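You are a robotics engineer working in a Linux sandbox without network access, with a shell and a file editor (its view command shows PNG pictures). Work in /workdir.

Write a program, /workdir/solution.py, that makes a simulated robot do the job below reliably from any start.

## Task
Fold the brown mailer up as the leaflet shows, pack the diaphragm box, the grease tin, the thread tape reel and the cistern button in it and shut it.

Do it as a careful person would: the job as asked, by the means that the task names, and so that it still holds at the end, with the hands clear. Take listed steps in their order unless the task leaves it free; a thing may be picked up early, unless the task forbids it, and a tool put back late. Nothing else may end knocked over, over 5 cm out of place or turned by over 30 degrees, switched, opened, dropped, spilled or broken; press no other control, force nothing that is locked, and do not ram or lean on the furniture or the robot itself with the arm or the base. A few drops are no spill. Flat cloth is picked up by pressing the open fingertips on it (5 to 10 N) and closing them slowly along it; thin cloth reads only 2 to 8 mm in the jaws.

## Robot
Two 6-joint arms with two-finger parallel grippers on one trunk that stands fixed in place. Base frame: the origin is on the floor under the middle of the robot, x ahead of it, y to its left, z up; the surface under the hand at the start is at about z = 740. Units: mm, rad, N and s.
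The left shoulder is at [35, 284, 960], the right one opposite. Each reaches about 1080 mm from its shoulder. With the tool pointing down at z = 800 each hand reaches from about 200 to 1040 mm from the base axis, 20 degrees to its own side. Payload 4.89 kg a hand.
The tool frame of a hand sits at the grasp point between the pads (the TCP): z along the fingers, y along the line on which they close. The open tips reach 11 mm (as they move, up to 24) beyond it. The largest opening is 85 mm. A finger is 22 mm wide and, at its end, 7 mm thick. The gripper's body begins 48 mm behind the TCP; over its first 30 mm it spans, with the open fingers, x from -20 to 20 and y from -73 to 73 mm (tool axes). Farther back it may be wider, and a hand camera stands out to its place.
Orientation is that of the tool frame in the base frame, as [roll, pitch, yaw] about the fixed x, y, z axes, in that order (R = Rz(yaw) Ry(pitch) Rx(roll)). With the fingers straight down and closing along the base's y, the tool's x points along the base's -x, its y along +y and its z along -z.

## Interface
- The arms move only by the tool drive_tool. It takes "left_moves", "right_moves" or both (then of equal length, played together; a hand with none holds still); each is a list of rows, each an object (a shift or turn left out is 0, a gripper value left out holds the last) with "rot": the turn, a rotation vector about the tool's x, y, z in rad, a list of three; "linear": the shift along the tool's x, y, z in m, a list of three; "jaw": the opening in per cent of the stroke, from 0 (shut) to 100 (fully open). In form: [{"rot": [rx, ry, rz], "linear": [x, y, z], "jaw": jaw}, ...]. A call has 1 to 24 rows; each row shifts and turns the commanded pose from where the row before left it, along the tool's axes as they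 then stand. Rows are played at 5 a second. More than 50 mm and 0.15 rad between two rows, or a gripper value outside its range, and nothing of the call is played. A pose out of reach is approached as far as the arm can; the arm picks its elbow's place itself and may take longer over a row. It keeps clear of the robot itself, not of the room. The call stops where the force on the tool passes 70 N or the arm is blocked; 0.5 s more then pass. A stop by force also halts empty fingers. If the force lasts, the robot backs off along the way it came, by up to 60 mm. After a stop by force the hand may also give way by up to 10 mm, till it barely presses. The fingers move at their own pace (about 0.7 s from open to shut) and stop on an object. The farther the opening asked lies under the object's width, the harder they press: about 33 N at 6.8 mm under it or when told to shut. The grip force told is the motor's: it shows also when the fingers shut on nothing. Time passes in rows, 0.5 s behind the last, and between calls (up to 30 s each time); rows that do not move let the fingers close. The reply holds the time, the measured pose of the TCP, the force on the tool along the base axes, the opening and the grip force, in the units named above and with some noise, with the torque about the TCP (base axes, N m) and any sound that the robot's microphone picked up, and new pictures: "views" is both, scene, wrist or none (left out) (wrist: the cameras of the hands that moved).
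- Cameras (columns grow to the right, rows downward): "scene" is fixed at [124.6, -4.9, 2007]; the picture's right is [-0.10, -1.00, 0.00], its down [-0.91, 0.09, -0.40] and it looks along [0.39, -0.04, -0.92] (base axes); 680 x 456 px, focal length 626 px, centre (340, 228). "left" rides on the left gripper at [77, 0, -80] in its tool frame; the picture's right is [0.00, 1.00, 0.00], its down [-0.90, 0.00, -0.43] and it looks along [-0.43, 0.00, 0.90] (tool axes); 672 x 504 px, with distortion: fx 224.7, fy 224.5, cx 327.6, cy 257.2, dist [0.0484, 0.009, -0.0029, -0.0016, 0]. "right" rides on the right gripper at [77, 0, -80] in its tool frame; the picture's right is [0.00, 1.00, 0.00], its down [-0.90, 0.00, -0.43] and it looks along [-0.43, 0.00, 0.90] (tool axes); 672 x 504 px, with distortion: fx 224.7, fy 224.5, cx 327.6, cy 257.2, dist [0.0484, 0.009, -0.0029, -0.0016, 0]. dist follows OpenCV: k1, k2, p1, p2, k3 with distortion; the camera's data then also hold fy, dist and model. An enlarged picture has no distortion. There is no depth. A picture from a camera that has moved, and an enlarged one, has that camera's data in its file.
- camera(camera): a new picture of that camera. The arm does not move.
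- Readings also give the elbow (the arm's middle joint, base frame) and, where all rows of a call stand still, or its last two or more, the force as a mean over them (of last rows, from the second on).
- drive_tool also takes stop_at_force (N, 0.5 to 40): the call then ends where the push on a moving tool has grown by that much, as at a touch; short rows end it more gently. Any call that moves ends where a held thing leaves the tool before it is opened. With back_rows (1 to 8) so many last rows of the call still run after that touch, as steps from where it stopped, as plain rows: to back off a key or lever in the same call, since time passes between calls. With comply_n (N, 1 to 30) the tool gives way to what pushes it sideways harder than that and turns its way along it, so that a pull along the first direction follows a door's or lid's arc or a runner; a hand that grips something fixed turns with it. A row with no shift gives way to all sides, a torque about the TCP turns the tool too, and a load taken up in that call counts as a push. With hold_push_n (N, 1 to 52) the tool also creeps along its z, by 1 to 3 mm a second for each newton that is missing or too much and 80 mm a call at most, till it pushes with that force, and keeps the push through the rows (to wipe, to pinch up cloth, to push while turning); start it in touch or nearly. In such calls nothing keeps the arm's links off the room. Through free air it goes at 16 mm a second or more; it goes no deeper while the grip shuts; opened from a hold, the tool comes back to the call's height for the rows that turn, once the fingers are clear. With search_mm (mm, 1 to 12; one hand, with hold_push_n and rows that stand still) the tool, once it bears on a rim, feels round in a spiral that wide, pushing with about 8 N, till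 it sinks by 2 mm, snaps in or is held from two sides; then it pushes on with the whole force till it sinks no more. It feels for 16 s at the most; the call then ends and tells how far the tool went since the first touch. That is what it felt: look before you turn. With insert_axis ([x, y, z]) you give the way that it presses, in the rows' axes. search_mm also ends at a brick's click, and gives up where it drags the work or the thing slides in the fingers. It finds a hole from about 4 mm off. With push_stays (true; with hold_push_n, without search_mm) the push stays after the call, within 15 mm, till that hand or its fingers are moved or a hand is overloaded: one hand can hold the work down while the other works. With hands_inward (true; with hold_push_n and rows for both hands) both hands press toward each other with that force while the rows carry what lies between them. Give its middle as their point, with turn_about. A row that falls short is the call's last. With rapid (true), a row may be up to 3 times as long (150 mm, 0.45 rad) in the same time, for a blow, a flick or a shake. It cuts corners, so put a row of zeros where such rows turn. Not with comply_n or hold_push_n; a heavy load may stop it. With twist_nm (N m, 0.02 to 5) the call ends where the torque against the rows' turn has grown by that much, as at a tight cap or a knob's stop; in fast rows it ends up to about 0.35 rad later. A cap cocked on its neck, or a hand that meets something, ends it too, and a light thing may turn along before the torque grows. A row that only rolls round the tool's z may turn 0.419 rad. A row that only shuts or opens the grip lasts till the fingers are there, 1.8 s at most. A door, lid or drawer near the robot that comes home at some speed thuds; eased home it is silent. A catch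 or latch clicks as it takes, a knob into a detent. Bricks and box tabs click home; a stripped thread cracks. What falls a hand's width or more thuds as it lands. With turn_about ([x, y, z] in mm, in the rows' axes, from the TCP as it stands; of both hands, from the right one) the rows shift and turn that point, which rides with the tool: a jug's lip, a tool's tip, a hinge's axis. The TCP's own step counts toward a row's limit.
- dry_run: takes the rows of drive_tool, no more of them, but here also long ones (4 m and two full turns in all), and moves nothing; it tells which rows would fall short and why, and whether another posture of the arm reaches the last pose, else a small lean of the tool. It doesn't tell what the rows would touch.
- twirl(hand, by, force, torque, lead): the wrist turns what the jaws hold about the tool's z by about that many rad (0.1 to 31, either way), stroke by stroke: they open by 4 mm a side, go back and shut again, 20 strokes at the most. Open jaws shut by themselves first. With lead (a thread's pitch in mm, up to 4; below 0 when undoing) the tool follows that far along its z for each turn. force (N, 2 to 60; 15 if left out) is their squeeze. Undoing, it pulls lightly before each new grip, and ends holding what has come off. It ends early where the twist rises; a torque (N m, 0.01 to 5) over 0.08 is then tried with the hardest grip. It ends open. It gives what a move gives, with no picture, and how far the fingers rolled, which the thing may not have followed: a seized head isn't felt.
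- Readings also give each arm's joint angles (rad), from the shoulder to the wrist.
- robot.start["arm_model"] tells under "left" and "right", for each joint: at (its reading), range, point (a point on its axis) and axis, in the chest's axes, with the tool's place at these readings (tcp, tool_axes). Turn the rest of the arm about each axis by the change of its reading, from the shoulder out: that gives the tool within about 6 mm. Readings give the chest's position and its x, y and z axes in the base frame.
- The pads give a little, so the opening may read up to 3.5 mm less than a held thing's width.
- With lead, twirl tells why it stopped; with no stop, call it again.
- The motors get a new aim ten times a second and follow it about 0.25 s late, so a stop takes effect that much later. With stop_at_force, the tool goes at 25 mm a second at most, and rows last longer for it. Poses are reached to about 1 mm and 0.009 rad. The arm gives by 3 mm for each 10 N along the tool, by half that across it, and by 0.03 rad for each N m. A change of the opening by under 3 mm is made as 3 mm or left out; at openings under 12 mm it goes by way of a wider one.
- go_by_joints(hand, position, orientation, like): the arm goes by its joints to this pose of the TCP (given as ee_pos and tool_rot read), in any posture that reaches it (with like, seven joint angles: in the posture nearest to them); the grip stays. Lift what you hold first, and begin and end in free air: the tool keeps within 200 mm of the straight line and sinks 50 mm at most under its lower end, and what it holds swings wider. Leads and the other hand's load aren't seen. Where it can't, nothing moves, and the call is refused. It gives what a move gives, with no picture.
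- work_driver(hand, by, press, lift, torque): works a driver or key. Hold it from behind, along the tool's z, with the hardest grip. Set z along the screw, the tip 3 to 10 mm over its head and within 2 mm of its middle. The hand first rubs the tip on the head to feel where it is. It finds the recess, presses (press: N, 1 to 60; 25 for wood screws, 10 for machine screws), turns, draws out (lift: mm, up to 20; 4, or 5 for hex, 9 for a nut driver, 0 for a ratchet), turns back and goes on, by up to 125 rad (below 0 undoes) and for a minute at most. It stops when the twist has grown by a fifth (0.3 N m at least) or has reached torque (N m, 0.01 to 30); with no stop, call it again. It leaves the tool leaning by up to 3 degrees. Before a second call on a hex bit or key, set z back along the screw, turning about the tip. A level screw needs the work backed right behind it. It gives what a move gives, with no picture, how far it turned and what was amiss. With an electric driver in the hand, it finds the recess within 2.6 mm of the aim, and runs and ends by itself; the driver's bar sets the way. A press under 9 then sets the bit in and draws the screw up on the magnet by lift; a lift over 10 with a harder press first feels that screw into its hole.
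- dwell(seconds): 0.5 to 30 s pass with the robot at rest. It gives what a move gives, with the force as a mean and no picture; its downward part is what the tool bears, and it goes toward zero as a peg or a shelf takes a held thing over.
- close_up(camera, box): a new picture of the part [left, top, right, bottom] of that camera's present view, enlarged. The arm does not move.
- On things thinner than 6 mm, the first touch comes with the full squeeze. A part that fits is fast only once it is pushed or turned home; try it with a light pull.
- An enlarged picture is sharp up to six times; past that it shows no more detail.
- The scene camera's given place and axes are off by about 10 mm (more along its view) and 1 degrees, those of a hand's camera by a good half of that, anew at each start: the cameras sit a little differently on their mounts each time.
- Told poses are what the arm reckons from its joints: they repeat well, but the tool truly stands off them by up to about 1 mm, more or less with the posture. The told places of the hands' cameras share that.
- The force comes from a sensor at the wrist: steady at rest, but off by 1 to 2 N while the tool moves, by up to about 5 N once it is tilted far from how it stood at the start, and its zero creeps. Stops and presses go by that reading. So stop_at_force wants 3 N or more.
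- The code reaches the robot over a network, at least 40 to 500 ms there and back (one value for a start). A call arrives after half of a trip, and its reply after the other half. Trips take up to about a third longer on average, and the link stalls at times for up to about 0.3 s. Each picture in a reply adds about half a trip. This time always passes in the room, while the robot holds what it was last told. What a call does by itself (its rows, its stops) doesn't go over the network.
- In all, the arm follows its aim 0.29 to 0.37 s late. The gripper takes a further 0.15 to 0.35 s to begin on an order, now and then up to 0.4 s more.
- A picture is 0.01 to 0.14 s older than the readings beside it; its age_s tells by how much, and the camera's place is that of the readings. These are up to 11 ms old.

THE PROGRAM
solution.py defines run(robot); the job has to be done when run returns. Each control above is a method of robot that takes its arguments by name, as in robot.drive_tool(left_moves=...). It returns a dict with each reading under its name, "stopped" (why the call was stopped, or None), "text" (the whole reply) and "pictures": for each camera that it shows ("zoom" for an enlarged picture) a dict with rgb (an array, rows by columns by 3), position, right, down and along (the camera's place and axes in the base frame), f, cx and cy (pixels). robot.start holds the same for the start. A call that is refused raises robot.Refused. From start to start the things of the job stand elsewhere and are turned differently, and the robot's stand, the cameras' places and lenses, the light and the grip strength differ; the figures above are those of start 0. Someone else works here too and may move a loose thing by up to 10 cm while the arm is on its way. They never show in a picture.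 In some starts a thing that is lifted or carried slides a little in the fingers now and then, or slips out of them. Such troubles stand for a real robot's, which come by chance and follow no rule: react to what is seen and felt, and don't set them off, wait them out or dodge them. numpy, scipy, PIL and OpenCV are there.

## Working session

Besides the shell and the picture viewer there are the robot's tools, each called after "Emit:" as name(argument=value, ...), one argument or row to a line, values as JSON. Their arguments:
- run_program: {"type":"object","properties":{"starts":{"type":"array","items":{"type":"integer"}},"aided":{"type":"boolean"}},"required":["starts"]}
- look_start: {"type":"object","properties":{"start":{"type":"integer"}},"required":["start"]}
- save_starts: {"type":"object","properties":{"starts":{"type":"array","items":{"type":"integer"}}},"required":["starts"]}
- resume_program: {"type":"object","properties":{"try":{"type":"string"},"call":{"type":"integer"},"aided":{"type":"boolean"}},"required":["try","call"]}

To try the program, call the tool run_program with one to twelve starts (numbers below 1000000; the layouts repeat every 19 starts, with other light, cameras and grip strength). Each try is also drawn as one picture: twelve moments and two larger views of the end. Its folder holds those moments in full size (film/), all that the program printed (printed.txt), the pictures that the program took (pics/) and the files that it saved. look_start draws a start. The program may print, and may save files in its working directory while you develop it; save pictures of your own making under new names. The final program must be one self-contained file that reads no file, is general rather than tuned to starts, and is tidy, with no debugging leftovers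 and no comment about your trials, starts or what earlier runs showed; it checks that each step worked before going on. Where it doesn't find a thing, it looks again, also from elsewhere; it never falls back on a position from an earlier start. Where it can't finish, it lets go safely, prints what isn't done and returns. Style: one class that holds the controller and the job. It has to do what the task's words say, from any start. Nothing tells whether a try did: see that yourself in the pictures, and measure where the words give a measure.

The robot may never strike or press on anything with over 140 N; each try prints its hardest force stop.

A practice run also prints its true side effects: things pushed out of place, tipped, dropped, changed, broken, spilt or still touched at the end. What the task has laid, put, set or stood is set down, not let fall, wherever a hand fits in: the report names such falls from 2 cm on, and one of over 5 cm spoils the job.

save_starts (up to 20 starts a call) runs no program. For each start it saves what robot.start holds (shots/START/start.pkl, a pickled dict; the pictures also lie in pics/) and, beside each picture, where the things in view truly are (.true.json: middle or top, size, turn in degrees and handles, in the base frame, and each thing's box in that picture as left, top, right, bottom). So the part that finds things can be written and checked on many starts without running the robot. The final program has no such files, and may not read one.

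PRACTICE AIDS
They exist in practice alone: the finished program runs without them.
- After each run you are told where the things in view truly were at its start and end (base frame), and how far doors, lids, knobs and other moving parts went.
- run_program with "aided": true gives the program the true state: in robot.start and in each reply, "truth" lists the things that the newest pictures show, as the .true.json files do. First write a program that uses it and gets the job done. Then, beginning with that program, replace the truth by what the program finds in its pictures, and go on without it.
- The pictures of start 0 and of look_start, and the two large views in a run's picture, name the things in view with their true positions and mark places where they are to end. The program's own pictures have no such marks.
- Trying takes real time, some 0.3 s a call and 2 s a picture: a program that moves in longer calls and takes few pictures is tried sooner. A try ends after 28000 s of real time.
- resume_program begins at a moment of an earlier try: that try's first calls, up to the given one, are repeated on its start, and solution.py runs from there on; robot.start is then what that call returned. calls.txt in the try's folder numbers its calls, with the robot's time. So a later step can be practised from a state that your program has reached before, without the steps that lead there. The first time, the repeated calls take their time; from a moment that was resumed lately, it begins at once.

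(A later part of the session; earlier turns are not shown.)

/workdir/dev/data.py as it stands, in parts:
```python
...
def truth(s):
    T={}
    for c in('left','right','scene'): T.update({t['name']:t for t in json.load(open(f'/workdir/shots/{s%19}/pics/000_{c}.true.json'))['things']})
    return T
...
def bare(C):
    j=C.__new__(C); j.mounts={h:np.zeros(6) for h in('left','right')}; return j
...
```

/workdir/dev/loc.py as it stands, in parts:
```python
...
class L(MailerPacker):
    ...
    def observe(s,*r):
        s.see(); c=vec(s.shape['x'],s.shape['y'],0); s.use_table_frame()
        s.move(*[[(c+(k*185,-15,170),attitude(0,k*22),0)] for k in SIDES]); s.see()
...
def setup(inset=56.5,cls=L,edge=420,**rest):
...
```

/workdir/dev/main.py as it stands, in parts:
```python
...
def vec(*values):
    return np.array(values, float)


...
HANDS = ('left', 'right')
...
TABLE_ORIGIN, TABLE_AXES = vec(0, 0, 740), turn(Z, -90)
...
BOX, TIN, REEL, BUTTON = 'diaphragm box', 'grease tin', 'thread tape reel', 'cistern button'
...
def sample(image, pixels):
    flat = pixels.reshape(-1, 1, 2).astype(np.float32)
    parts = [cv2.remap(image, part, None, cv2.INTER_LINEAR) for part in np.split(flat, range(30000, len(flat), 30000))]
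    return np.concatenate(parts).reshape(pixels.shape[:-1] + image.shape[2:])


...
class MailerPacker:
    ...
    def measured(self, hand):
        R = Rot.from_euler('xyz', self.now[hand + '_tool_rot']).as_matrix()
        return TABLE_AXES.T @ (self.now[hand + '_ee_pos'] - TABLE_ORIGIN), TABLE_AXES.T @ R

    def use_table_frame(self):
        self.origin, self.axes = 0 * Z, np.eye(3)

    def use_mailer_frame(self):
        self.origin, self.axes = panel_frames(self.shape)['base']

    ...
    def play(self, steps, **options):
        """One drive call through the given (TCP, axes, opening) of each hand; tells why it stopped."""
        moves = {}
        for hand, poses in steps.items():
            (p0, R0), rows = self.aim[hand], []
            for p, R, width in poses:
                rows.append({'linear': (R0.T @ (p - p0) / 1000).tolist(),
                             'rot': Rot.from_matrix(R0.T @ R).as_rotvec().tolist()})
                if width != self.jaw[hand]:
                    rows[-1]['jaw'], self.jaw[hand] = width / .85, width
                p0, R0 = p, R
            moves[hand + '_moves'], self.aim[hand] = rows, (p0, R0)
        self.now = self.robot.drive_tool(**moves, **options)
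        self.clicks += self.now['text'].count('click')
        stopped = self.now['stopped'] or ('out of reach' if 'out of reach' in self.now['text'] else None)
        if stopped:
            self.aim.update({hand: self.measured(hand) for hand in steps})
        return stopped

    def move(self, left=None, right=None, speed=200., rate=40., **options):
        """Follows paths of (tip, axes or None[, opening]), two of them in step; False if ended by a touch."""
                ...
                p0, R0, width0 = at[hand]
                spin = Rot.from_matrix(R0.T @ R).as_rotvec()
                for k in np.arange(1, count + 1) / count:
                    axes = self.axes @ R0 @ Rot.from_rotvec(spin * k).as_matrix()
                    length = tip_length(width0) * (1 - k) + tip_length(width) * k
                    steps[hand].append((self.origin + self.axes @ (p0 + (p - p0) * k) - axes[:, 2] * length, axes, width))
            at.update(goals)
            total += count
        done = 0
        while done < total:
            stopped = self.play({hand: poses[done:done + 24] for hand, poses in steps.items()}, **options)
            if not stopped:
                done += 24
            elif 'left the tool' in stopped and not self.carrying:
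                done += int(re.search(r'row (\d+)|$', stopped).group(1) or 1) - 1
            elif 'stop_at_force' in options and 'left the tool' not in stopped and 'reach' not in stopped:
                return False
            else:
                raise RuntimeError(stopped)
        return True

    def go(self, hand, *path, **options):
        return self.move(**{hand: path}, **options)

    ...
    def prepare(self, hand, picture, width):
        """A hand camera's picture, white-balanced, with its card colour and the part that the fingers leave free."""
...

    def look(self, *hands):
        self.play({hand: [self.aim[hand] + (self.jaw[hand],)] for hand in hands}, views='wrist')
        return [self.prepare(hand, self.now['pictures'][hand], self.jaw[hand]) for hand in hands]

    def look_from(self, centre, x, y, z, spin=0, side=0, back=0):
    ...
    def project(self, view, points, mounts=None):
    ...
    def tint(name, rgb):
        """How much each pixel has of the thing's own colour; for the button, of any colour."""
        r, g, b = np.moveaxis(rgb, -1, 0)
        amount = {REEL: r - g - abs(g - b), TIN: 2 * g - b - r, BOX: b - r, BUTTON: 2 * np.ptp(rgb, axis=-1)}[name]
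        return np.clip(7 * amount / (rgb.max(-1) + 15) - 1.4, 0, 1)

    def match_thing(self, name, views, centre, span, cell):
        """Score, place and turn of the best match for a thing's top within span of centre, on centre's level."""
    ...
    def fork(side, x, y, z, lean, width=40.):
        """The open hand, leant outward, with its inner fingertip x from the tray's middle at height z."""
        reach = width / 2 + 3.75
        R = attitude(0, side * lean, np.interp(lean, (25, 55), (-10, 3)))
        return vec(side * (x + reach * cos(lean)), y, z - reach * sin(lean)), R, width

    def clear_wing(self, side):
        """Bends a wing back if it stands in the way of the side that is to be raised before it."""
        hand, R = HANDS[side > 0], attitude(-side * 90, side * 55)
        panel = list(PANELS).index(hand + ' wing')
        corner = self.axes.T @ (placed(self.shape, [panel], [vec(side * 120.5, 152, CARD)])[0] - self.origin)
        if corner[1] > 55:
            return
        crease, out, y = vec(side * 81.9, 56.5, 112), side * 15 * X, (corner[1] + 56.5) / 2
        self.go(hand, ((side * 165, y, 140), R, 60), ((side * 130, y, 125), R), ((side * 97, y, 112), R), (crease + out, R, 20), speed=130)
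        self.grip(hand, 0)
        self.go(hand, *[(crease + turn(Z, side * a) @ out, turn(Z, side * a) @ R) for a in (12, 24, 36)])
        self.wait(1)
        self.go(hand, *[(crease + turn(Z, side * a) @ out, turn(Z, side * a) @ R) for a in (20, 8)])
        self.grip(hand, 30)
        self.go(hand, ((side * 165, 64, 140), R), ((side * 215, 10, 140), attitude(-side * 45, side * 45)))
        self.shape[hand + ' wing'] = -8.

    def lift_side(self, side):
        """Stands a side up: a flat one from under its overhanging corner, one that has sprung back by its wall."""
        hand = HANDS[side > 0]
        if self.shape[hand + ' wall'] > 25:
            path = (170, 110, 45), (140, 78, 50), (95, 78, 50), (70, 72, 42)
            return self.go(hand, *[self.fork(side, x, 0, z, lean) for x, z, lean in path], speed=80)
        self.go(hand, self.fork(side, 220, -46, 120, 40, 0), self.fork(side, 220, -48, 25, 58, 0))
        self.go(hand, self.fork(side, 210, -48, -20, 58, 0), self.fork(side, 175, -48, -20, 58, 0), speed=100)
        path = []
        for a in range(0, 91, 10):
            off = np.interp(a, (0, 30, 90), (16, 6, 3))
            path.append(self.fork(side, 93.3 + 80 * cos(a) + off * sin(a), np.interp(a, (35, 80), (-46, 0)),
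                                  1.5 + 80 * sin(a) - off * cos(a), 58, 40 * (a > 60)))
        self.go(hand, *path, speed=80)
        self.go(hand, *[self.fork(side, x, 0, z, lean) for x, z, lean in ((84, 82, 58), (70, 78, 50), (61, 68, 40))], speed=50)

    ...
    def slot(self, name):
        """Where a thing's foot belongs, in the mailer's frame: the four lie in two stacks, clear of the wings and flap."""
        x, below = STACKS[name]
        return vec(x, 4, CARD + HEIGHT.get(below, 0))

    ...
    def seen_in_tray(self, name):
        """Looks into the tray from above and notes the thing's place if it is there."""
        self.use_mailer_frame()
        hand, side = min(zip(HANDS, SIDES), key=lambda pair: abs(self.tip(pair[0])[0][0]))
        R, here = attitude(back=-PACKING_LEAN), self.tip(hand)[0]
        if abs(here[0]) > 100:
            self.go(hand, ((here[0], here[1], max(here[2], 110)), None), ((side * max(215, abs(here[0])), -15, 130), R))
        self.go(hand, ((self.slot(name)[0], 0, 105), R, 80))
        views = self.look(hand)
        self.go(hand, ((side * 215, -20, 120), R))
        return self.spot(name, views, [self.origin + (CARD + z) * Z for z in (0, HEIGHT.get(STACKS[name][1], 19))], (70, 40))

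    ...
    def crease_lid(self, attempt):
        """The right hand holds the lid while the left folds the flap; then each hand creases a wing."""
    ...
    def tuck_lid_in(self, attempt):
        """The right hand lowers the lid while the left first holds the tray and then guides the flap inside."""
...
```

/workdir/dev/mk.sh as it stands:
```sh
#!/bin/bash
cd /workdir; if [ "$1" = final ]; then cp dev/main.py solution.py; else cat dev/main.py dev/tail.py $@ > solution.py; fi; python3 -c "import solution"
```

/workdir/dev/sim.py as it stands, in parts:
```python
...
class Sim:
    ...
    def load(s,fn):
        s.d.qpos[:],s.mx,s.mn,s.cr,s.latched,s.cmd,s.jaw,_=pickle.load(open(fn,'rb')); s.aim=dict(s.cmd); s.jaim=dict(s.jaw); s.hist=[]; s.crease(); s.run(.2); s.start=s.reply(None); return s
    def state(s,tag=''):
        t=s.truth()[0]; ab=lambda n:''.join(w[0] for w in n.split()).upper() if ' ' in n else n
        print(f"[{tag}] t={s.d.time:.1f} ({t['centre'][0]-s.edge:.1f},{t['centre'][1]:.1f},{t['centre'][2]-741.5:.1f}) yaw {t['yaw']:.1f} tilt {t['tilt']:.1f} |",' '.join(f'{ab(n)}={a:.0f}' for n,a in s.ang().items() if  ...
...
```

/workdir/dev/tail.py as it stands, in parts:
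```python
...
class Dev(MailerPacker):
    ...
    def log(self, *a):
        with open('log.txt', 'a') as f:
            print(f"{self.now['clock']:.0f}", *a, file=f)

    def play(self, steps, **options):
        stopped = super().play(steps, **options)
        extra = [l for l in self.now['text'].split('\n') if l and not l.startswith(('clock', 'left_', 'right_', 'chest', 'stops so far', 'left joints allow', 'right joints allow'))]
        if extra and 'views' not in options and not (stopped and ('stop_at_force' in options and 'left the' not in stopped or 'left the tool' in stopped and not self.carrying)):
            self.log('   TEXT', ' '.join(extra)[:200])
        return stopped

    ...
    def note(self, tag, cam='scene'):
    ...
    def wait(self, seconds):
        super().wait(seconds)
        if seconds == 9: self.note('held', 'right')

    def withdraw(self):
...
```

View /tmp/a.png

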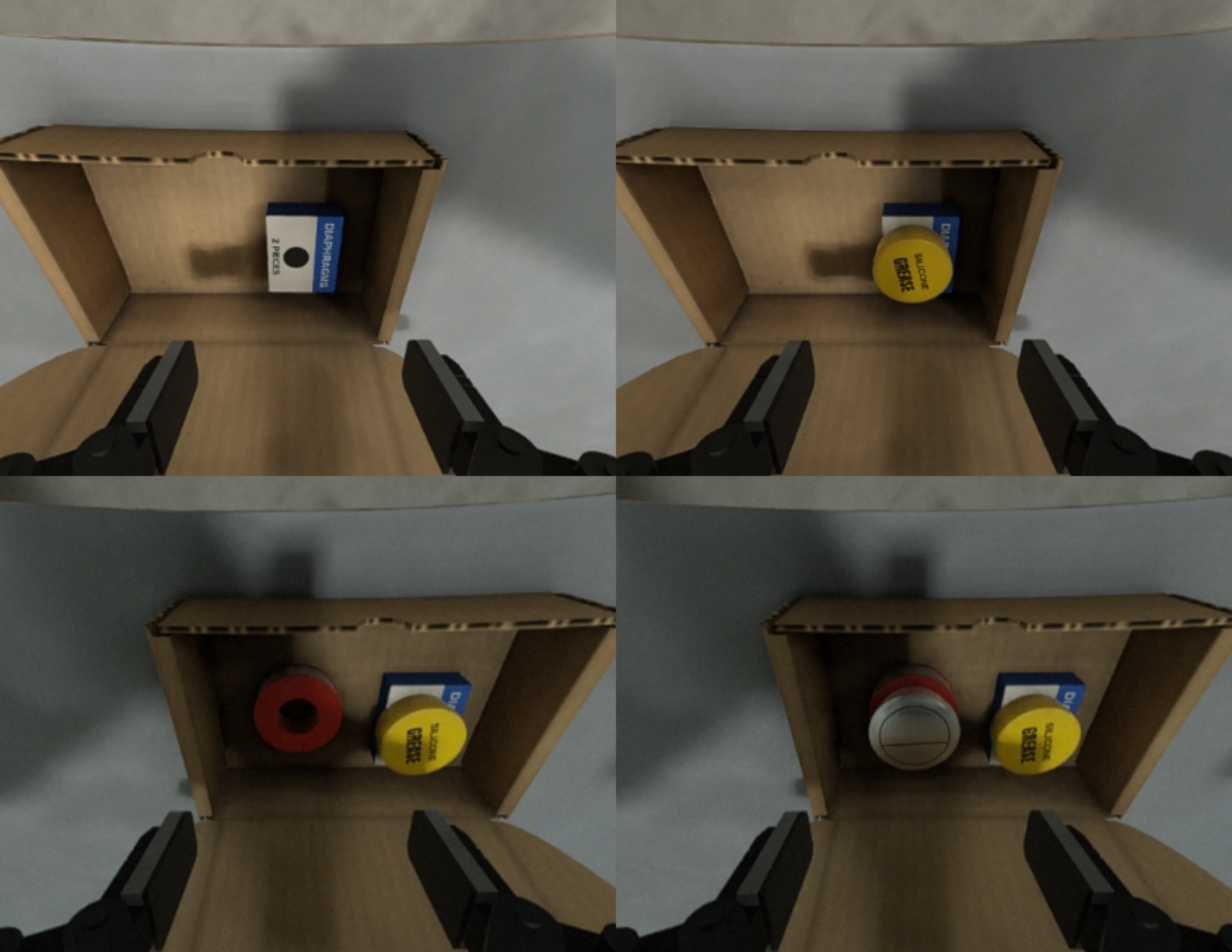

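```bash
cd /workdir/dev; cat data.py; python3 - <<'E'
s=open('main.py').read()
def rep(a,b):
    global s
    assert s.count(a)==1,(s.count(a),a); s=s.replace(a,b)
rep('''        if stopped:
            self.aim.update({hand: self.measured(hand) for hand in steps})
        return stopped
''','''        if stopped:
            self.aim.update({hand: self.measured(hand) for hand in HANDS
                             if hand in steps or np.linalg.norm(self.now[hand + '_force']) < 12 and self.lag(hand) > 2.5})
        return stopped
''')
rep('''    def use_table_frame(self):''','''    def lag(self, hand):
        return np.linalg.norm(self.measured(hand)[0] - self.aim[hand][0])

    def use_table_frame(self):''')
rep('''        done = 0
        while done < total:''','''        done, resting = 0, {hand: [self.aim[hand] + (self.jaw[hand],)] for hand in HANDS if hand not in paths}
        while done < total:''')
rep('''.group(1) or 1) - 1
''','''.group(1) or 1) - 1
                if resting:
                    self.play(resting)
''')
rep("BUTTON: 2 * np.ptp(rgb, axis=-1)}","BUTTON: np.ptp(rgb, axis=-1)}")
rep("self.go(hand, self.fork(side, 210, -48, -20, 58, 0), self.fork(side, 175, -48, -20, 58, 0), speed=100)","self.go(hand, self.fork(side, 210, -48, -15, 58, 0), self.fork(side, 177, -48, -15, 58, 0), speed=100)")
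rep('''        self.go(hand, ((self.slot(name)[0], 0, 105), R, 80))
        views = self.look(hand)
''','''        views = []
        for x in (-15, 70):
            self.go(hand, ((side * x, 0, 105), R, 80))
            views += self.look(hand)
''')
open('main.py','w').write(s)
t=open('tail.py').read()
t=t.replace(""" and not (stopped and ('stop_at_force' in options and 'left the' not in stopped or 'left the tool' in stopped and not self.carrying)):""",""" and not (stopped and 'stop_at_force' in options and 'left the' not in stopped):""")
t=t.replace("""    def look(self, *hands):
        views = super().look(*hands)
""","""    def look(self, *hands):
        views = super().look(*hands)
        if max(map(self.lag, HANDS)) > 2: self.log('   LAG', *[round(self.lag(h), 1) for h in HANDS])
""")
t=t.replace("""        if seconds == 9: self.note('held', 'right')
""","""
    def clear_wing(self, side):
        t = self.now['clock']
        super().clear_wing(side)
        if self.now['clock'] > t: self.note('wing', HANDS[side > 0])
""")
open('tail.py','w').write(t)
E
cat > /tmp/v1.py <<'E'
import pickle,json
from main import *
from data import *
o=pickle.load(open('../runs/041_start11/observed.pkl','rb'))[-1]
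class Rb: start={h+k:v for h in HANDS for k,v in (('_tool_rot',[0,0,0]),('_ee_pos',np.zeros(3)),('_grip_width',0))}
j=MailerPacker(Rb); j.mounts=o['mounts']; j.edge=o['edge']; j.shape=o['after']; j.use_mailer_frame()
def view(n):
    f='../runs/041_start11/pics/'+n; c=json.load(open(f+'.json')); c={k:np.array(v) if isinstance(v,list) else v for k,v in c.items()}; c['rgb']=cv2.imread(f+'.png')[...,::-1]; return j.prepare(n[4:],c,80)
for n in('373_right','391_right'):
  for z in(3,20):
    print(n,z,*[ (lambda m:(round(m[0],2),np.int32(m[1]-j.origin)))(j.match_thing(BUTTON,[view(n)],j.origin+z*Z,(70,40),c)) for c in(2.,1.)])
E
export PYTHONPATH=$PYTHONPATH:.; python3 /tmp/v1.py
```

```text
import sys,glob,json,cv2,numpy as np,pickle
sys.path.insert(0,'/workdir/dev')
def pic(fn):
    d=json.load(open(fn+'.json')); d={k:(np.array(v) if isinstance(v,list) else v) for k,v in d.items()}; d['rgb']=cv2.imread(fn+'.png')[...,::-1].copy(); return d
def truth(s):
    T={}
    for c in('left','right','scene'): T.update({t['name']:t for t in json.load(open(f'/workdir/shots/{s%19}/pics/000_{c}.true.json'))['things']})
    return T
def views(j,run,nums=None):
    V=[]
    for f in sorted(glob.glob(f'/workdir/runs/{run}/pics/*.png')):
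        n,h=f.split('/')[-1][:-4].split('_')
        if h in('left','right') and (nums is None or int(n) in nums): V.append(j.prepare(h,pic(f[:-4]),85 if int(n)==0 else 0)); V[-1]['n']=int(n)
    return V
def bare(C):
    j=C.__new__(C); j.mounts={h:np.zeros(6) for h in('left','right')}; return j
def overlay(j,V,M,fn='/tmp/a.png',cols=2,zoom=1.4):
    ims=[]
    for v,m in zip(V,M):
        a=cv2.resize(np.uint8(v['rgb'][...,::-1]*(.8+.4*v['free'][...,None])*1.1).copy(),None,fx=zoom,fy=zoom,interpolation=cv2.INTER_CUBIC)
        for p,n,o,f in zip(m['pixel'],m['normal'],m['offset'],m['found']):
            q=(p-o*n+.5)*zoom-.5; cv2.circle(a,tuple(np.int32(q*16)),20,(0,0,255) if not f else (0,255,0) if abs(o)<1.2 else (255,0,255),-1,16,4)
        ims.append(a)
    while len(ims)%cols: ims.append(ims[0]*0)
    cv2.imwrite(fn,np.vstack([np.hstack(ims[i:i+cols]) for i in range(0,len(ims),cols)]))
373_right 3 (0.01, array([-42,  36,   3], dtype=int32)) (0.0, array([-43,  36,   3], dtype=int32))
373_right 20 (0.04, array([-38,  22,  20], dtype=int32)) (0.01, array([-38,  23,  20], dtype=int32))
391_right 3 (0.2, array([34,  8,  3], dtype=int32)) (0.2, array([33,  9,  3], dtype=int32))
391_right 20 (0.14, array([34,  0, 20], dtype=int32)) (0.11, array([34,  0, 20], dtype=int32))
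```

```bash
cd /workdir/dev; cat > /tmp/l3.py <<'E'
from loc import *
S_={f'{h}_{p}':90 for h in HANDS for p in('wall','top','lining','front_ear','back_ear')}
j=setup(90,back=90,front=90,right_wing=-8,**S_); j.verbose=False
j.crease_lid(0); j.robot.state('creased'); j.observe(); j.robot.state('obs')
j.tuck_lid_in(0); j.robot.state('shut'); j.observe(); j.robot.state('obs')
E
export PYTHONPATH=$PYTHONPATH:.; timeout 500 python3 /tmp/l3.py | sed 's/[LR][FB]E=90 //g; s/[LR]\(OW\|WT\|IW\)=90 //g' | cut -c1-420
```

```text
[start] t=2.2 (90.0,50.0,-0.0) yaw -90.0 tilt 0.0 | FW=90 BW=90 RLW=-8 | F 0,0,0 0,0,-0 |   
[creased] t=38.4 (89.7,51.4,-0.0) yaw -89.5 tilt 0.0 | FW=90 BW=91 TF=65 RLW=93 LLW=104 | F -0,0,0 0,-0,0 | R.pad>lid:29 R.pad>RLW:44 L.pad>TF:10 L.fol2>LLW:2 L.pad>LLW:45 L.pad>lid:26 R.fol2>RLW:2 L.link>lid:2 R.link>lid:1  
      near R.link~lid:-0 R.link~RLW:0 R.fol~RLW:3 L.link~lid:-0 L.link~LLW:0 L.fol~LLW:4 L.fol~lid:4 R.fol~lid:4
[obs] t=40.2 (89.7,51.4,-0.0) yaw -89.5 tilt 0.0 | FW=90 BW=91 TF=65 RLW=93 LLW=104 | F -0,-0,-0 0,-0,0 |   
[shut] t=64.8 (89.9,46.8,-0.0) yaw -91.0 tilt 0.0 | FW=84 BW=92 lid=88 TF=90 RLW=93 LLW=103 | F 0,0,0 0,-0,0 | L.pad>LWT:6 R.fol2>lid:1 R.pad>lid:8 L.pad>TF:7 R.pad>BW:5  
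[obs] t=67.8 (89.9,46.8,-0.0) yaw -91.0 tilt 0.0 | FW=84 BW=92 lid=87 TF=91 RLW=93 LLW=103 | F -0,0,0 0,0,-0 |   
```

```bash
cd /workdir/dev; cat >> /tmp/v1.py <<'E'
v=view('391_right'); p=j.project(v,j.origin+np.array([[34,0,39],[24,5,39],[44,5,39],[34,15,39],[34,-15,39],[0,-20,3],[60,-20,3],[0,56,80]]))
print(np.int32(sample(v['rgb'],p[:,None])[:,0]).tolist(), np.int32(sample(np.float32(cv2.imread('../runs/041_start11/pics/391_right.png')[...,::-1]),p[:,None])[:,0]).tolist())
j.tint=lambda n,rgb: 0*rgb[...,0]
for n in('373_right','391_right'):
  for z in(3,20):
    print(n,z,*[ (lambda m:(round(m[0],2),np.int32(m[1]-j.origin)))(j.match_thing(BUTTON,[view(n)],j.origin+z*Z,(70,40),c)) for c in(2.,1.)])
E
export PYTHONPATH=$PYTHONPATH:.; python3 /tmp/v1.py | tail -5 | sed 's/array//g; s/, dtype=int32//g'
```

```text
[[70, 60, 48], [61, 50, 35], [67, 58, 46], [53, 42, 27], [47, 48, 46], [101, 81, 59], [14, 10, 4], [84, 65, 44]] [[67, 61, 48], [60, 53, 37], [65, 59, 45], [50, 42, 26], [47, 50, 46], [97, 81, 57], [13, 10, 4], [80, 65, 43]]
373_right 3 (0.89, ([34,  2,  3])) (0.85, ([33,  2,  3]))
373_right 20 (0.81, ([34, -8, 20])) (0.8, ([34, -7, 20]))
391_right 3 (0.66, ([34, 18,  3])) (0.76, ([30, 18,  3]))
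391_right 20 (0.92, ([34,  2, 20])) (0.91, ([33,  3, 20]))
```

```bash
cd /workdir/dev; python3 - <<'E'
s=open('main.py').read()
def rep(a,b):
    global s
    assert s.count(a)==1,(s.count(a),a); s=s.replace(a,b)
rep('''for the button, of any colour."""''','''for the bright metal button, of any other's."""''')
rep('''        amount = {REEL: r - g - abs(g - b), TIN: 2 * g - b - r, BOX: b - r, BUTTON: np.ptp(rgb, axis=-1)}[name]
''','''        amounts = {REEL: r - g - abs(g - b), TIN: 2 * g - b - r, BOX: b - r}
        amount = amounts.get(name, np.max(list(amounts.values()), 0))
''')
open('main.py','w').write(s)
E
cat > /tmp/v2.py <<'E'
import pickle,json
from main import *
from data import *
for run in sorted(glob.glob('../runs/04[1]_start*')+glob.glob('../runs/039_start*')):
    o=pickle.load(open(run+'/observed.pkl','rb'))[0]; j=bare(MailerPacker); j.mounts=o['mounts']; j.edge=o['edge']
    V=views(j,run[8:],range(1,11)); t=TABLE_AXES.T@vec(*truth(int(run.split('start')[1]))[BUTTON]['centre'])
    m=j.match_thing(BUTTON,V,vec(0,j.edge+300,0),(600,290),2.)
    f=j.match_thing(BUTTON,V,vec(t[0]-340,j.edge+300,0),(300,290),2.)
    print(run[8:],len(V),round(m[0],2),np.int32(m[1]-t)[:2],'false',round(f[0],2),np.int32(f[1]-(0,j.edge,0))[:2])
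E
export PYTHONPATH=$PYTHONPATH:.; python3 /tmp/v2.py; ./mk.sh; python3 ghost.py "(0,1,7)" 8 | cut -c1-250
```

```text
039_start0 8 0.9 [0 0] false 0.35 [-275   84]
039_start11 8 0.7 [ 0 -2] false 0.35 [-321  142]
039_start16 8 0.89 [-1  1] false 0.32 [-172  478]
039_start18 8 0.92 [-1  0] false 0.33 [-406  326]
039_start3 8 0.85 [0 2] false 0.42 [-342  222]
039_start8 8 0.93 [0 1] false 0.37 [-172  428]
041_start0 8 0.9 [0 0] false 0.35 [-275   84]
041_start1 8 0.92 [0 0] false 0.3 [366 160]
041_start11 8 0.7 [ 0 -2] false 0.35 [-321  142]
041_start4 8 0.88 [0 0] false 0.34 [-201  484]
041_start8 8 0.93 [0 1] false 0.36 [-172  430]
0 370 The mailer is folded, packed and shut.
   t 610 diap[-222   67]>[-290  100] grea[-129  375]>[-290  290] shove0
   turn_ears_in>fold_ears left joint3 6
   roll_side>lift_side right joint3 7
   shut>tuck_lid_in left joint3 7
1 570 The mailer is folded, packed and shut.
   t 674 diap[-145  131]>[-290  130] grea[103 346]>[500 290] thre[530 119]>[550 110] shove0
   observe>look_from right wall 15
   turn_blank>shove left reach 8
   turn_blank>shove right wall 34
7 520 The mailer is folded, packed and shut.
   t 642 diap[-268  371]>[-300  290] cist[169  43]>[290  70] shove0
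```

Emit:
run_program(
  starts=[19,21,24,25,26],
  aided=true,
)

```text
start 19: the program ran to its end; ended at 246 s after 132 calls; force stops 2, the hardest at 70 N; side effects: none; picture: runs/042_start19/film.png
truly, at the start (base frame, mm): brown mailer middle [535.0, 37.0, 741.0], turned -104.0 degrees; diaphragm box middle [437.0, 273.0, 749.0], turned 145.0 degrees; brown mailer inside top [539.0, 36.0, 743.0], turned -104.0 degrees; grease tin middle [745.0, 180.0, 749.0], turned -62.0 degrees; thread tape reel middle [576.0, -262.0, 748.0], turned -103.0 degrees; cistern button middle [686.0, -256.0, 749.0], turned -88.0 degrees; brown mailer left wall top middle [570.0, 177.0, 741.0], turned to 0.0 degrees (shut 90.0, open 0.0); brown mailer left front ear middle [485.0, 167.0, 741.0], turned to -0.0 degrees (shut 90.0, open 0.0); brown mailer left inner wall middle [576.0, 203.0, 741.0], turned to 0.0 degrees (shut 90.0, open 0.0); brown mailer left outer wall middle [563.0, 151.0, 741.0], turned to 0.0 degrees (shut 90.0, open 0.0); brown mailer right lid wing middle [667.0, -99.0, 741.0], turned to 0.0 degrees (shut 90.0, open 0.0); brown mailer right back ear middle [584.0, -93.0, 741.0], turned to 0.0 degrees (shut 90.0, open 0.0); brown mailer right inner wall middle [493.0, -130.0, 741.0], turned to 0.0 degrees (shut 90.0, open 0.0); brown mailer left back ear middle [639.0, 129.0, 741.0], turned to 0.0 degrees (shut 90.0, open 0.0); brown mailer right wall top middle [500.0, -104.0, 741.0], turned to 0.0 degrees (shut 90.0, open 0.0); brown mailer front wall middle [457.0, 56.0, 741.0], turned to 0.0 degrees (shut 90.0, open 0.0)
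truly, at the end (base frame, mm): brown mailer middle [458.0, 63.0, 741.0], turned -79.0 degrees; diaphragm box middle [470.0, 339.0, 749.0], turned -180.0 degrees; brown mailer inside top [462.0, 64.0, 743.0], turned -79.0 degrees; grease tin middle [660.0, 340.0, 749.0], turned -47.0 degrees; thread tape reel middle [576.0, -262.0, 748.0], turned -103.0 degrees; cistern button middle [686.0, -256.0, 749.0], turned -88.0 degrees; brown mailer left lid wing middle [489.0, 170.0, 846.0], turned to 0.0 degrees (shut 90.0, open 0.0); brown mailer right lid wing middle [522.0, -25.0, 846.0], turned to 14.5 degrees (shut 90.0, open 0.0); brown mailer right front ear middle [419.0, -61.0, 763.0], turned to -1.1 degrees (shut 90.0, open 0.0); brown mailer left inner wall middle [426.0, 231.0, 742.0], turned to 0.3 degrees (shut 90.0, open 0.0); brown mailer left front ear middle [376.0, 163.0, 763.0], turned to -1.1 degrees (shut 90.0, open 0.0); brown mailer left wall top middle [431.0, 205.0, 742.0], turned to -0.4 degrees (shut 90.0, open 0.0); brown mailer left outer wall middle [436.0, 178.0, 742.0], turned to 0.7 degrees (shut 90.0, open 0.0); brown mailer left back ear middle [509.0, 182.0, 765.0], turned to -43.3 degrees (shut 90.0, open 0.0); brown mailer right inner wall middle [491.0, -106.0, 742.0], turned to -0.0 degrees (shut 90.0, open 0.0); brown mailer tuck flap middle [504.0, 71.0, 919.0], turned to 0.0 degrees (shut 90.0, open 0.0)
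truly, parts that move: brown mailer left wall top turns from 90 (shut) to 0 (open) degrees: 0 at the start, -0.5 to 0.1 on the way, -0.4 at the end; brown mailer left front ear turns from 90 (shut) to 0 (open) degrees: -0 at the start, -3.3 to -0 on the way, -1.1 at the end; brown mailer left inner wall turns from 90 (shut) to 0 (open) degrees: 0 at the start, 0 to 0.5 on the way, 0.3 at the end; brown mailer left outer wall turns from 90 (shut) to 0 (open) degrees: 0 at the start, -0.1 to 1 on the way, 0.7 at the end; brown mailer right lid wing turns from 90 (shut) to 0 (open) degrees: 0 at the start, 0 to 14.5 on the way, 14.5 at the end; brown mailer right back ear turns from 90 (shut) to 0 (open) degrees: 0 at the start, -78.3 to 0.1 on the way, -43.2 at the end; brown mailer right inner wall turns from 90 (shut) to 0 (open) degrees: 0 at the start, 0 to 0 on the way, -0 at the end; brown mailer left back ear turns from 90 (shut) to 0 (open) degrees: 0 at the start, -78.3 to 0.1 on the way, -43.3 at the end
Folding the front wall: out of reach
Folding the front wall: stopped in row 16 (left hand): the force on the tool passed its limit at 70 N (the readings are from after the stop); the commanded pose is now the measured one
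Folding the front wall: stopped in row 16 (left hand): the force on the tool passed its limit at 70 N (the readings are from after the stop); the commanded pose is now the measured one
Stopped: Folding the front wall did not work. Not done: raise the front and back wall; turn the ears in; roll the side walls over; pack the diaphragm box; pack the grease tin; pack the thread tape reel; pack the cistern button; fold the wings and the flap; shut the lid

start 21: the program ran to its end; ended at 832 s after 362 calls; force stops 0; side effects: none; picture: runs/042_start21/film.png
truly, at the start (base frame, mm): brown mailer middle [567.0, 23.0, 741.0], turned -58.0 degrees; diaphragm box middle [640.0, 393.0, 749.0], turned -18.0 degrees; brown mailer inside top [570.0, 25.0, 743.0], turned -58.0 degrees; grease tin middle [547.0, 288.0, 749.0], turned 73.0 degrees; thread tape reel middle [582.0, -389.0, 748.0], turned 57.0 degrees; cistern button middle [696.0, -296.0, 749.0], turned 82.0 degrees; brown mailer right inner wall middle [658.0, -123.0, 741.0], turned to 0.0 degrees (shut 90.0, open 0.0); brown mailer right wall top middle [644.0, -100.0, 741.0], turned to 0.0 degrees (shut 90.0, open 0.0); brown mailer right front ear middle [560.0, -116.0, 741.0], turned to -0.0 degrees (shut 90.0, open 0.0); brown mailer left lid wing middle [652.0, 192.0, 741.0], turned to 0.0 degrees (shut 90.0, open 0.0); brown mailer right outer wall middle [629.0, -77.0, 741.0], turned to -0.0 degrees (shut 90.0, open 0.0); brown mailer left back ear middle [574.0, 162.0, 741.0], turned to 0.0 degrees (shut 90.0, open 0.0); brown mailer right back ear middle [695.0, -33.0, 741.0], turned to 0.0 degrees (shut 90.0, open 0.0); brown mailer left inner wall middle [476.0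, 168.0, 741.0], turned to 0.0 degrees (shut 90.0, open 0.0); brown mailer tuck flap middle [766.0, 146.0, 741.0], turned to 0.0 degrees (shut 90.0, open 0.0); brown mailer left wall top middle [491.0, 146.0, 741.0], turned to 0.0 degrees (shut 90.0, open 0.0)
truly, at the end (base frame, mm): brown mailer right wall top middle [510.0, -39.0, 789.0], turned to 91.0 degrees (shut 90.0, open 0.0); brown mailer left wall top middle [513.0, 142.0, 789.0], turned to 91.5 degrees (shut 90.0, open 0.0); brown mailer right outer wall middle [510.0, -42.0, 766.0], turned to 89.4 degrees (shut 90.0, open 0.0); brown mailer left outer wall middle [513.0, 145.0, 766.0], turned to 89.4 degrees (shut 90.0, open 0.0); brown mailer right lid wing middle [509.0, -29.0, 772.0], turned to 95.7 degrees (shut 90.0, open 0.0); brown mailer right inner wall middle [510.0, -35.0, 766.0], turned to 88.1 degrees (shut 90.0, open 0.0); brown mailer left lid wing middle [512.0, 130.0, 772.0], turned to 103.2 degrees (shut 90.0, open 0.0); brown mailer left inner wall middle [513.0, 138.0, 766.0], turned to 87.6 degrees (shut 90.0, open 0.0); brown mailer lid middle [512.0, 52.0, 789.0], turned to 89.3 degrees (shut 90.0, open 0.0); brown mailer tuck flap middle [458.0, 52.0, 768.0], turned to 90.2 degrees (shut 90.0, open 0.0); brown mailer front wall middle [455.0, 52.0, 765.0], turned to 89.3 degrees (shut 90.0, open 0.0); brown mailer back wall middle [568.0, 51.0, 766.0], turned to 91.1 degrees (shut 90.0, open 0.0)
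truly, parts that move: brown mailer right inner wall turns from 90 (shut) to 0 (open) degrees: 0 at the start, 0 to 109.4 on the way, 88.1 at the end; brown mailer right wall top turns from 90 (shut) to 0 (open) degrees: 0 at the start, 0 to 95.3 on the way, 91 at the end; brown mailer right front ear turns from 90 (shut) to 0 (open) degrees: -0 at the start, -78.9 to 161 on the way, 89.5 at the end; brown mailer left lid wing turns from 90 (shut) to 0 (open) degrees: 0 at the start, -35.3 to 172 on the way, 103.2 at the end; brown mailer right outer wall turns from 90 (shut) to 0 (open) degrees: -0 at the start, -0 to 90.6 on the way, 89.4 at the end; brown mailer left back ear turns from 90 (shut) to 0 (open) degrees: 0 at the start, -77.8 to 159.1 on the way, 89.5 at the end; brown mailer right back ear turns from 90 (shut) to 0 (open) degrees: 0 at the start, -77.8 to 156.7 on the way, 89.5 at the end; brown mailer left inner wall turns from 90 (shut) to 0 (open) degrees: 0 at the start, 0 to 109.4 on the way, 87.6 at the end
Stopped: Shutting the lid did not work. Not done: shut the lid

start 24: the program ran to its end; ended at 911 s after 406 calls; force stops 0; side effects: none; picture: runs/042_start24/film.png
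truly, at the start (base frame, mm): brown mailer middle [736.0, 55.0, 741.0], turned 65.0 degrees; diaphragm box middle [511.0, 268.0, 749.0], turned -72.0 degrees; brown mailer inside top [732.0, 57.0, 743.0], turned 65.0 degrees; grease tin middle [673.0, 355.0, 749.0], turned 136.0 degrees; thread tape reel middle [784.0, -314.0, 748.0], turned -174.0 degrees; cistern button middle [764.0, -197.0, 749.0], turned 16.0 degrees; brown mailer left inner wall middle [664.0, -101.0, 741.0], turned to 0.0 degrees (shut 90.0, open 0.0); brown mailer left wall top middle [675.0, -76.0, 741.0], turned to 0.0 degrees (shut 90.0, open 0.0); brown mailer right lid wing middle [631.0, 213.0, 741.0], turned to 0.0 degrees (shut 90.0, open 0.0); brown mailer left back ear middle [616.0, -15.0, 741.0], turned to 0.0 degrees (shut 90.0, open 0.0); brown mailer left outer wall middle [687.0, -52.0, 741.0], turned to -0.0 degrees (shut 90.0, open 0.0); brown mailer right back ear middle [712.0, 192.0, 741.0], turned to 0.0 degrees (shut 90.0, open 0.0); brown mailer left lid wing middle [548.0, 33.0, 741.0], turned to 0.0 degrees (shut 90.0, open 0.0); brown mailer left front ear middle [760.0, -82.0, 741.0], turned to -0.0 degrees (shut 90.0, open 0.0); brown mailer right inner wall middle [808.0, 211.0, 741.0], turned to 0.0 degrees (shut 90.0, open 0.0); brown mailer tuck flap middle [523.0, 154.0, 741.0], turned to 0.0 degrees (shut 90.0, open 0.0)
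truly, at the end (base frame, mm): brown mailer right wall top middle [509.0, -41.0, 790.0], turned to 90.4 degrees (shut 90.0, open 0.0); brown mailer left wall top middle [512.0, 139.0, 789.0], turned to 91.7 degrees (shut 90.0, open 0.0); brown mailer right outer wall middle [509.0, -44.0, 766.0], turned to 89.4 degrees (shut 90.0, open 0.0); brown mailer left outer wall middle [512.0, 143.0, 766.0], turned to 89.4 degrees (shut 90.0, open 0.0); brown mailer right lid wing middle [508.0, -31.0, 772.0], turned to 94.2 degrees (shut 90.0, open 0.0); brown mailer left lid wing middle [511.0, 127.0, 772.0], turned to 103.1 degrees (shut 90.0, open 0.0); brown mailer right inner wall middle [509.0, -37.0, 766.0], turned to 88.7 degrees (shut 90.0, open 0.0); brown mailer left inner wall middle [512.0, 136.0, 766.0], turned to 87.5 degrees (shut 90.0, open 0.0); brown mailer lid middle [511.0, 49.0, 789.0], turned to 89.7 degrees (shut 90.0, open 0.0); brown mailer tuck flap middle [457.0, 50.0, 767.0], turned to 89.8 degrees (shut 90.0, open 0.0); brown mailer front wall middle [454.0, 50.0, 765.0], turned to 89.3 degrees (shut 90.0, open 0.0); brown mailer back wall middle [566.0, 48.0, 766.0], turned to 91.2 degrees (shut 90.0, open 0.0)
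truly, parts that move: brown mailer left inner wall turns from 90 (shut) to 0 (open) degrees: 0 at the start, -1.2 to 109.6 on the way, 87.5 at the end; brown mailer left wall top turns from 90 (shut) to 0 (open) degrees: 0 at the start, -1 to 97.4 on the way, 91.7 at the end; brown mailer right lid wing turns from 90 (shut) to 0 (open) degrees: 0 at the start, -35.1 to 172 on the way, 94.2 at the end; brown mailer left back ear turns from 90 (shut) to 0 (open) degrees: 0 at the start, -78 to 159 on the way, 89.5 at the end; brown mailer left outer wall turns from 90 (shut) to 0 (open) degrees: -0 at the start, -0 to 90.6 on the way, 89.4 at the end; brown mailer right back ear turns from 90 (shut) to 0 (open) degrees: 0 at the start, -78 to 156 on the way, 89.5 at the end; brown mailer left lid wing turns from 90 (shut) to 0 (open) degrees: 0 at the start, -35.1 to 172 on the way, 103.1 at the end; brown mailer left front ear turns from 90 (shut) to 0 (open) degrees: -0 at the start, -78.9 to 161.5 on the way, 89.5 at the end
Stopped: Shutting the lid did not work. Not done: shut the lid

start 25: the program ran to its end; ended at 658 s after 291 calls; force stops 2, the hardest at 70 N; side effects: none; picture: runs/042_start25/film.png
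truly, at the start (base frame, mm): brown mailer middle [659.0, 110.0, 741.0], turned -76.0 degrees; diaphragm box middle [833.0, 322.0, 749.0], turned -34.0 degrees; brown mailer inside top [663.0, 111.0, 743.0], turned -76.0 degrees; grease tin middle [541.0, 469.0, 749.0], turned -89.0 degrees; thread tape reel middle [588.0, -285.0, 748.0], turned -179.0 degrees; cistern button middle [568.0, -124.0, 749.0], turned 110.0 degrees; brown mailer left inner wall middle [617.0, 277.0, 741.0], turned to 0.0 degrees (shut 90.0, open 0.0); brown mailer left wall top middle [623.0, 251.0, 741.0], turned to 0.0 degrees (shut 90.0, open 0.0); brown mailer left outer wall middle [630.0, 224.0, 741.0], turned to -0.0 degrees (shut 90.0, open 0.0); brown mailer left back ear middle [708.0, 241.0, 741.0], turned to 0.0 degrees (shut 90.0, open 0.0); brown mailer left front ear middle [554.0, 202.0, 741.0], turned to -0.0 degrees (shut 90.0, open 0.0); brown mailer left lid wing middle [791.0, 246.0, 741.0], turned to 0.0 degrees (shut 90.0, open 0.0); brown mailer back wall middle [737.0, 130.0, 741.0], turned to -0.0 degrees (shut 90.0, open 0.0); brown mailer right front ear middle [610.0, -20.0, 741.0], turned to -0.0 degrees (shut 90.0, open 0.0); brown mailer right inner wall middle [701.0, -56.0, 741.0], turned to 0.0 degrees (shut 90.0, open 0.0); brown mailer lid middle [813.0, 149.0, 741.0], turned to -0.0 degrees (shut 90.0, open 0.0)
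truly, at the end (base frame, mm): brown mailer middle [600.0, -342.0, 754.0], turned -85.0 degrees; diaphragm box middle [833.0, 322.0, 749.0], turned -34.0 degrees; brown mailer inside top [604.0, -342.0, 755.0], turned -85.0 degrees; grease tin middle [541.0, 469.0, 749.0], turned -89.0 degrees; thread tape reel middle [584.0, -277.0, 748.0], turned 178.0 degrees; cistern button middle [673.0, -235.0, 749.0], turned 103.0 degrees; brown mailer tuck flap middle [637.0, -360.0, 927.0], turned to -0.8 degrees (shut 90.0, open 0.0); brown mailer right lid wing middle [660.0, -448.0, 845.0], turned to -12.7 degrees (shut 90.0, open 0.0); brown mailer lid middle [648.0, -350.0, 854.0], turned to 10.2 degrees (shut 90.0, open 0.0); brown mailer right wall top middle [609.0, -437.0, 791.0], turned to 93.2 degrees (shut 90.0, open 0.0); brown mailer right inner wall middle [608.0, -431.0, 768.0], turned to 85.9 degrees (shut 90.0, open 0.0); brown mailer right outer wall middle [608.0, -438.0, 767.0], turned to 89.4 degrees (shut 90.0, open 0.0); brown mailer back wall middle [657.0, -341.0, 776.0], turned to 90.9 degrees (shut 90.0, open 0.0); brown mailer front wall middle [544.0, -350.0, 779.0], turned to 89.2 degrees (shut 90.0, open 0.0); brown mailer left lid wing middle [640.0, -252.0, 867.0], turned to 1.1 degrees (shut 90.0, open 0.0); brown mailer left inner wall middle [586.0, -172.0, 772.0], turned to -0.1 degrees (shut 90.0, open 0.0)
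truly, parts that move: brown mailer left inner wall turns from 90 (shut) to 0 (open) degrees: 0 at the start, -0.1 to 0.7 on the way, -0.1 at the end; brown mailer left wall top turns from 90 (shut) to 0 (open) degrees: 0 at the start, -0.6 to 0.4 on the way, 0.2 at the end; brown mailer left outer wall turns from 90 (shut) to 0 (open) degrees: -0 at the start, -0.2 to 0.7 on the way, -0.1 at the end; brown mailer left back ear turns from 90 (shut) to 0 (open) degrees: 0 at the start, -78 to 159.1 on the way, 90.1 at the end; brown mailer left front ear turns from 90 (shut) to 0 (open) degrees: -0 at the start, -78.9 to 160.2 on the way, 90.6 at the end; brown mailer left lid wing turns from 90 (shut) to 0 (open) degrees: 0 at the start, 0 to 2.6 on the way, 1.1 at the end; brown mailer back wall turns from 90 (shut) to 0 (open) degrees: -0 at the start, -0.1 to 162.1 on the way, 90.9 at the end; brown mailer right front ear turns from 90 (shut) to 0 (open) degrees: -0 at the start, -78.9 to 160.3 on the way, 89.5 at the end
Folding the front wall: stopped in row 14 (left hand): the force on the tool passed its limit at 70 N (the readings are from after the stop); the commanded pose is now the measured one
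Rolling the right side: stopped in row 1 (left hand): the force on the tool passed its limit at 70 N (the readings are from after the stop); the commanded pose is now the measured one
Stopped: Rolling the left side did not work. Not done: roll the side walls over; pack the diaphragm box; pack the grease tin; pack the thread tape reel; pack the cistern button; fold the wings and the flap; shut the lid

start 26: the program ran to its end; ended at 510 s after 238 calls; force stops 0; side effects: none; picture: runs/042_start26/film.png
truly, at the start (base frame, mm): brown mailer middle [725.0, 99.0, 741.0], turned -115.0 degrees; diaphragm box middle [891.0, 319.0, 749.0], turned -107.0 degrees; brown mailer inside top [729.0, 98.0, 743.0], turned -115.0 degrees; grease tin middle [655.0, 376.0, 749.0], turned -29.0 degrees; thread tape reel middle [688.0, -238.0, 748.0], turned 136.0 degrees; cistern button middle [563.0, -119.0, 749.0], turned -100.0 degrees; brown mailer left front ear middle [701.0, 236.0, 741.0], turned to -0.0 degrees (shut 90.0, open 0.0); brown mailer left inner wall middle [797.0, 255.0, 741.0], turned to 0.0 degrees (shut 90.0, open 0.0); brown mailer left wall top middle [786.0, 231.0, 741.0], turned to 0.0 degrees (shut 90.0, open 0.0); brown mailer left outer wall middle [775.0, 206.0, 741.0], turned to -0.0 degrees (shut 90.0, open 0.0); brown mailer front wall middle [652.0, 133.0, 741.0], turned to 0.0 degrees (shut 90.0, open 0.0); brown mailer right inner wall middle [652.0, -56.0, 741.0], turned to 0.0 degrees (shut 90.0, open 0.0); brown mailer right wall top middle [664.0, -32.0, 741.0], turned to 0.0 degrees (shut 90.0, open 0.0); brown mailer right outer wall middle [675.0, -7.0, 741.0], turned to -0.0 degrees (shut 90.0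, open 0.0); brown mailer right front ear middle [605.0, 29.0, 741.0], turned to -0.0 degrees (shut 90.0, open 0.0); brown mailer right back ear middle [748.0, -38.0, 741.0], turned to 0.0 degrees (shut 90.0, open 0.0)
truly, at the end (base frame, mm): brown mailer middle [537.0, 60.0, 741.0], turned -90.0 degrees; diaphragm box middle [811.0, 350.0, 749.0], turned 180.0 degrees; brown mailer inside top [541.0, 60.0, 743.0], turned -90.0 degrees; grease tin middle [655.0, 376.0, 749.0], turned -29.0 degrees; thread tape reel middle [688.0, -238.0, 748.0], turned 136.0 degrees; cistern button middle [590.0, -241.0, 749.0], turned -115.0 degrees; brown mailer left lid wing middle [593.0, 159.0, 846.0], turned to 0.0 degrees (shut 90.0, open 0.0); brown mailer right lid wing middle [595.0, -39.0, 846.0], turned to -9.0 degrees (shut 90.0, open 0.0); brown mailer right wall top middle [537.0, -63.0, 783.0], turned to 38.5 degrees (shut 90.0, open 0.0); brown mailer right inner wall middle [537.0, -41.0, 795.0], turned to 68.4 degrees (shut 90.0, open 0.0); brown mailer left inner wall middle [538.0, 232.0, 742.0], turned to 0.4 degrees (shut 90.0, open 0.0); brown mailer right outer wall middle [537.0, -48.0, 761.0], turned to 51.9 degrees (shut 90.0, open 0.0); brown mailer left wall top middle [538.0, 205.0, 742.0], turned to -0.5 degrees (shut 90.0, open 0.0); brown mailer left front ear middle [506.0, 150.0, 764.0], turned to 89.3 degrees (shut 90.0, open 0.0); brown mailer right front ear middle [505.0, -29.0, 764.0], turned to 92.1 degrees (shut 90.0, open 0.0); brown mailer left back ear middle [569.0, 149.0, 764.0], turned to 91.6 degrees (shut 90.0, open 0.0)
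truly, parts that move: brown mailer left front ear turns from 90 (shut) to 0 (open) degrees: -0 at the start, -77.9 to 157.3 on the way, 89.3 at the end; brown mailer left inner wall turns from 90 (shut) to 0 (open) degrees: 0 at the start, 0 to 0.8 on the way, 0.4 at the end; brown mailer left wall top turns from 90 (shut) to 0 (open) degrees: 0 at the start, -0.7 to 0.2 on the way, -0.5 at the end; brown mailer left outer wall turns from 90 (shut) to 0 (open) degrees: -0 at the start, -0 to 0.3 on the way, 0.2 at the end; brown mailer front wall turns from 90 (shut) to 0 (open) degrees: 0 at the start, -2.9 to 160.5 on the way, 90.8 at the end; brown mailer right inner wall turns from 90 (shut) to 0 (open) degrees: 0 at the start, 0 to 116.6 on the way, 68.4 at the end; brown mailer right wall top turns from 90 (shut) to 0 (open) degrees: 0 at the start, 0 to 76.7 on the way, 38.5 at the end; brown mailer right outer wall turns from 90 (shut) to 0 (open) degrees: -0 at the start, -0 to 90.6 on the way, 51.9 at the end
Stopped: Rolling the right side did not work. Not done: roll the side walls over; pack the diaphragm box; pack the grease tin; pack the thread tape reel; pack the cistern button; fold the wings and the flap; shut the lid
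```

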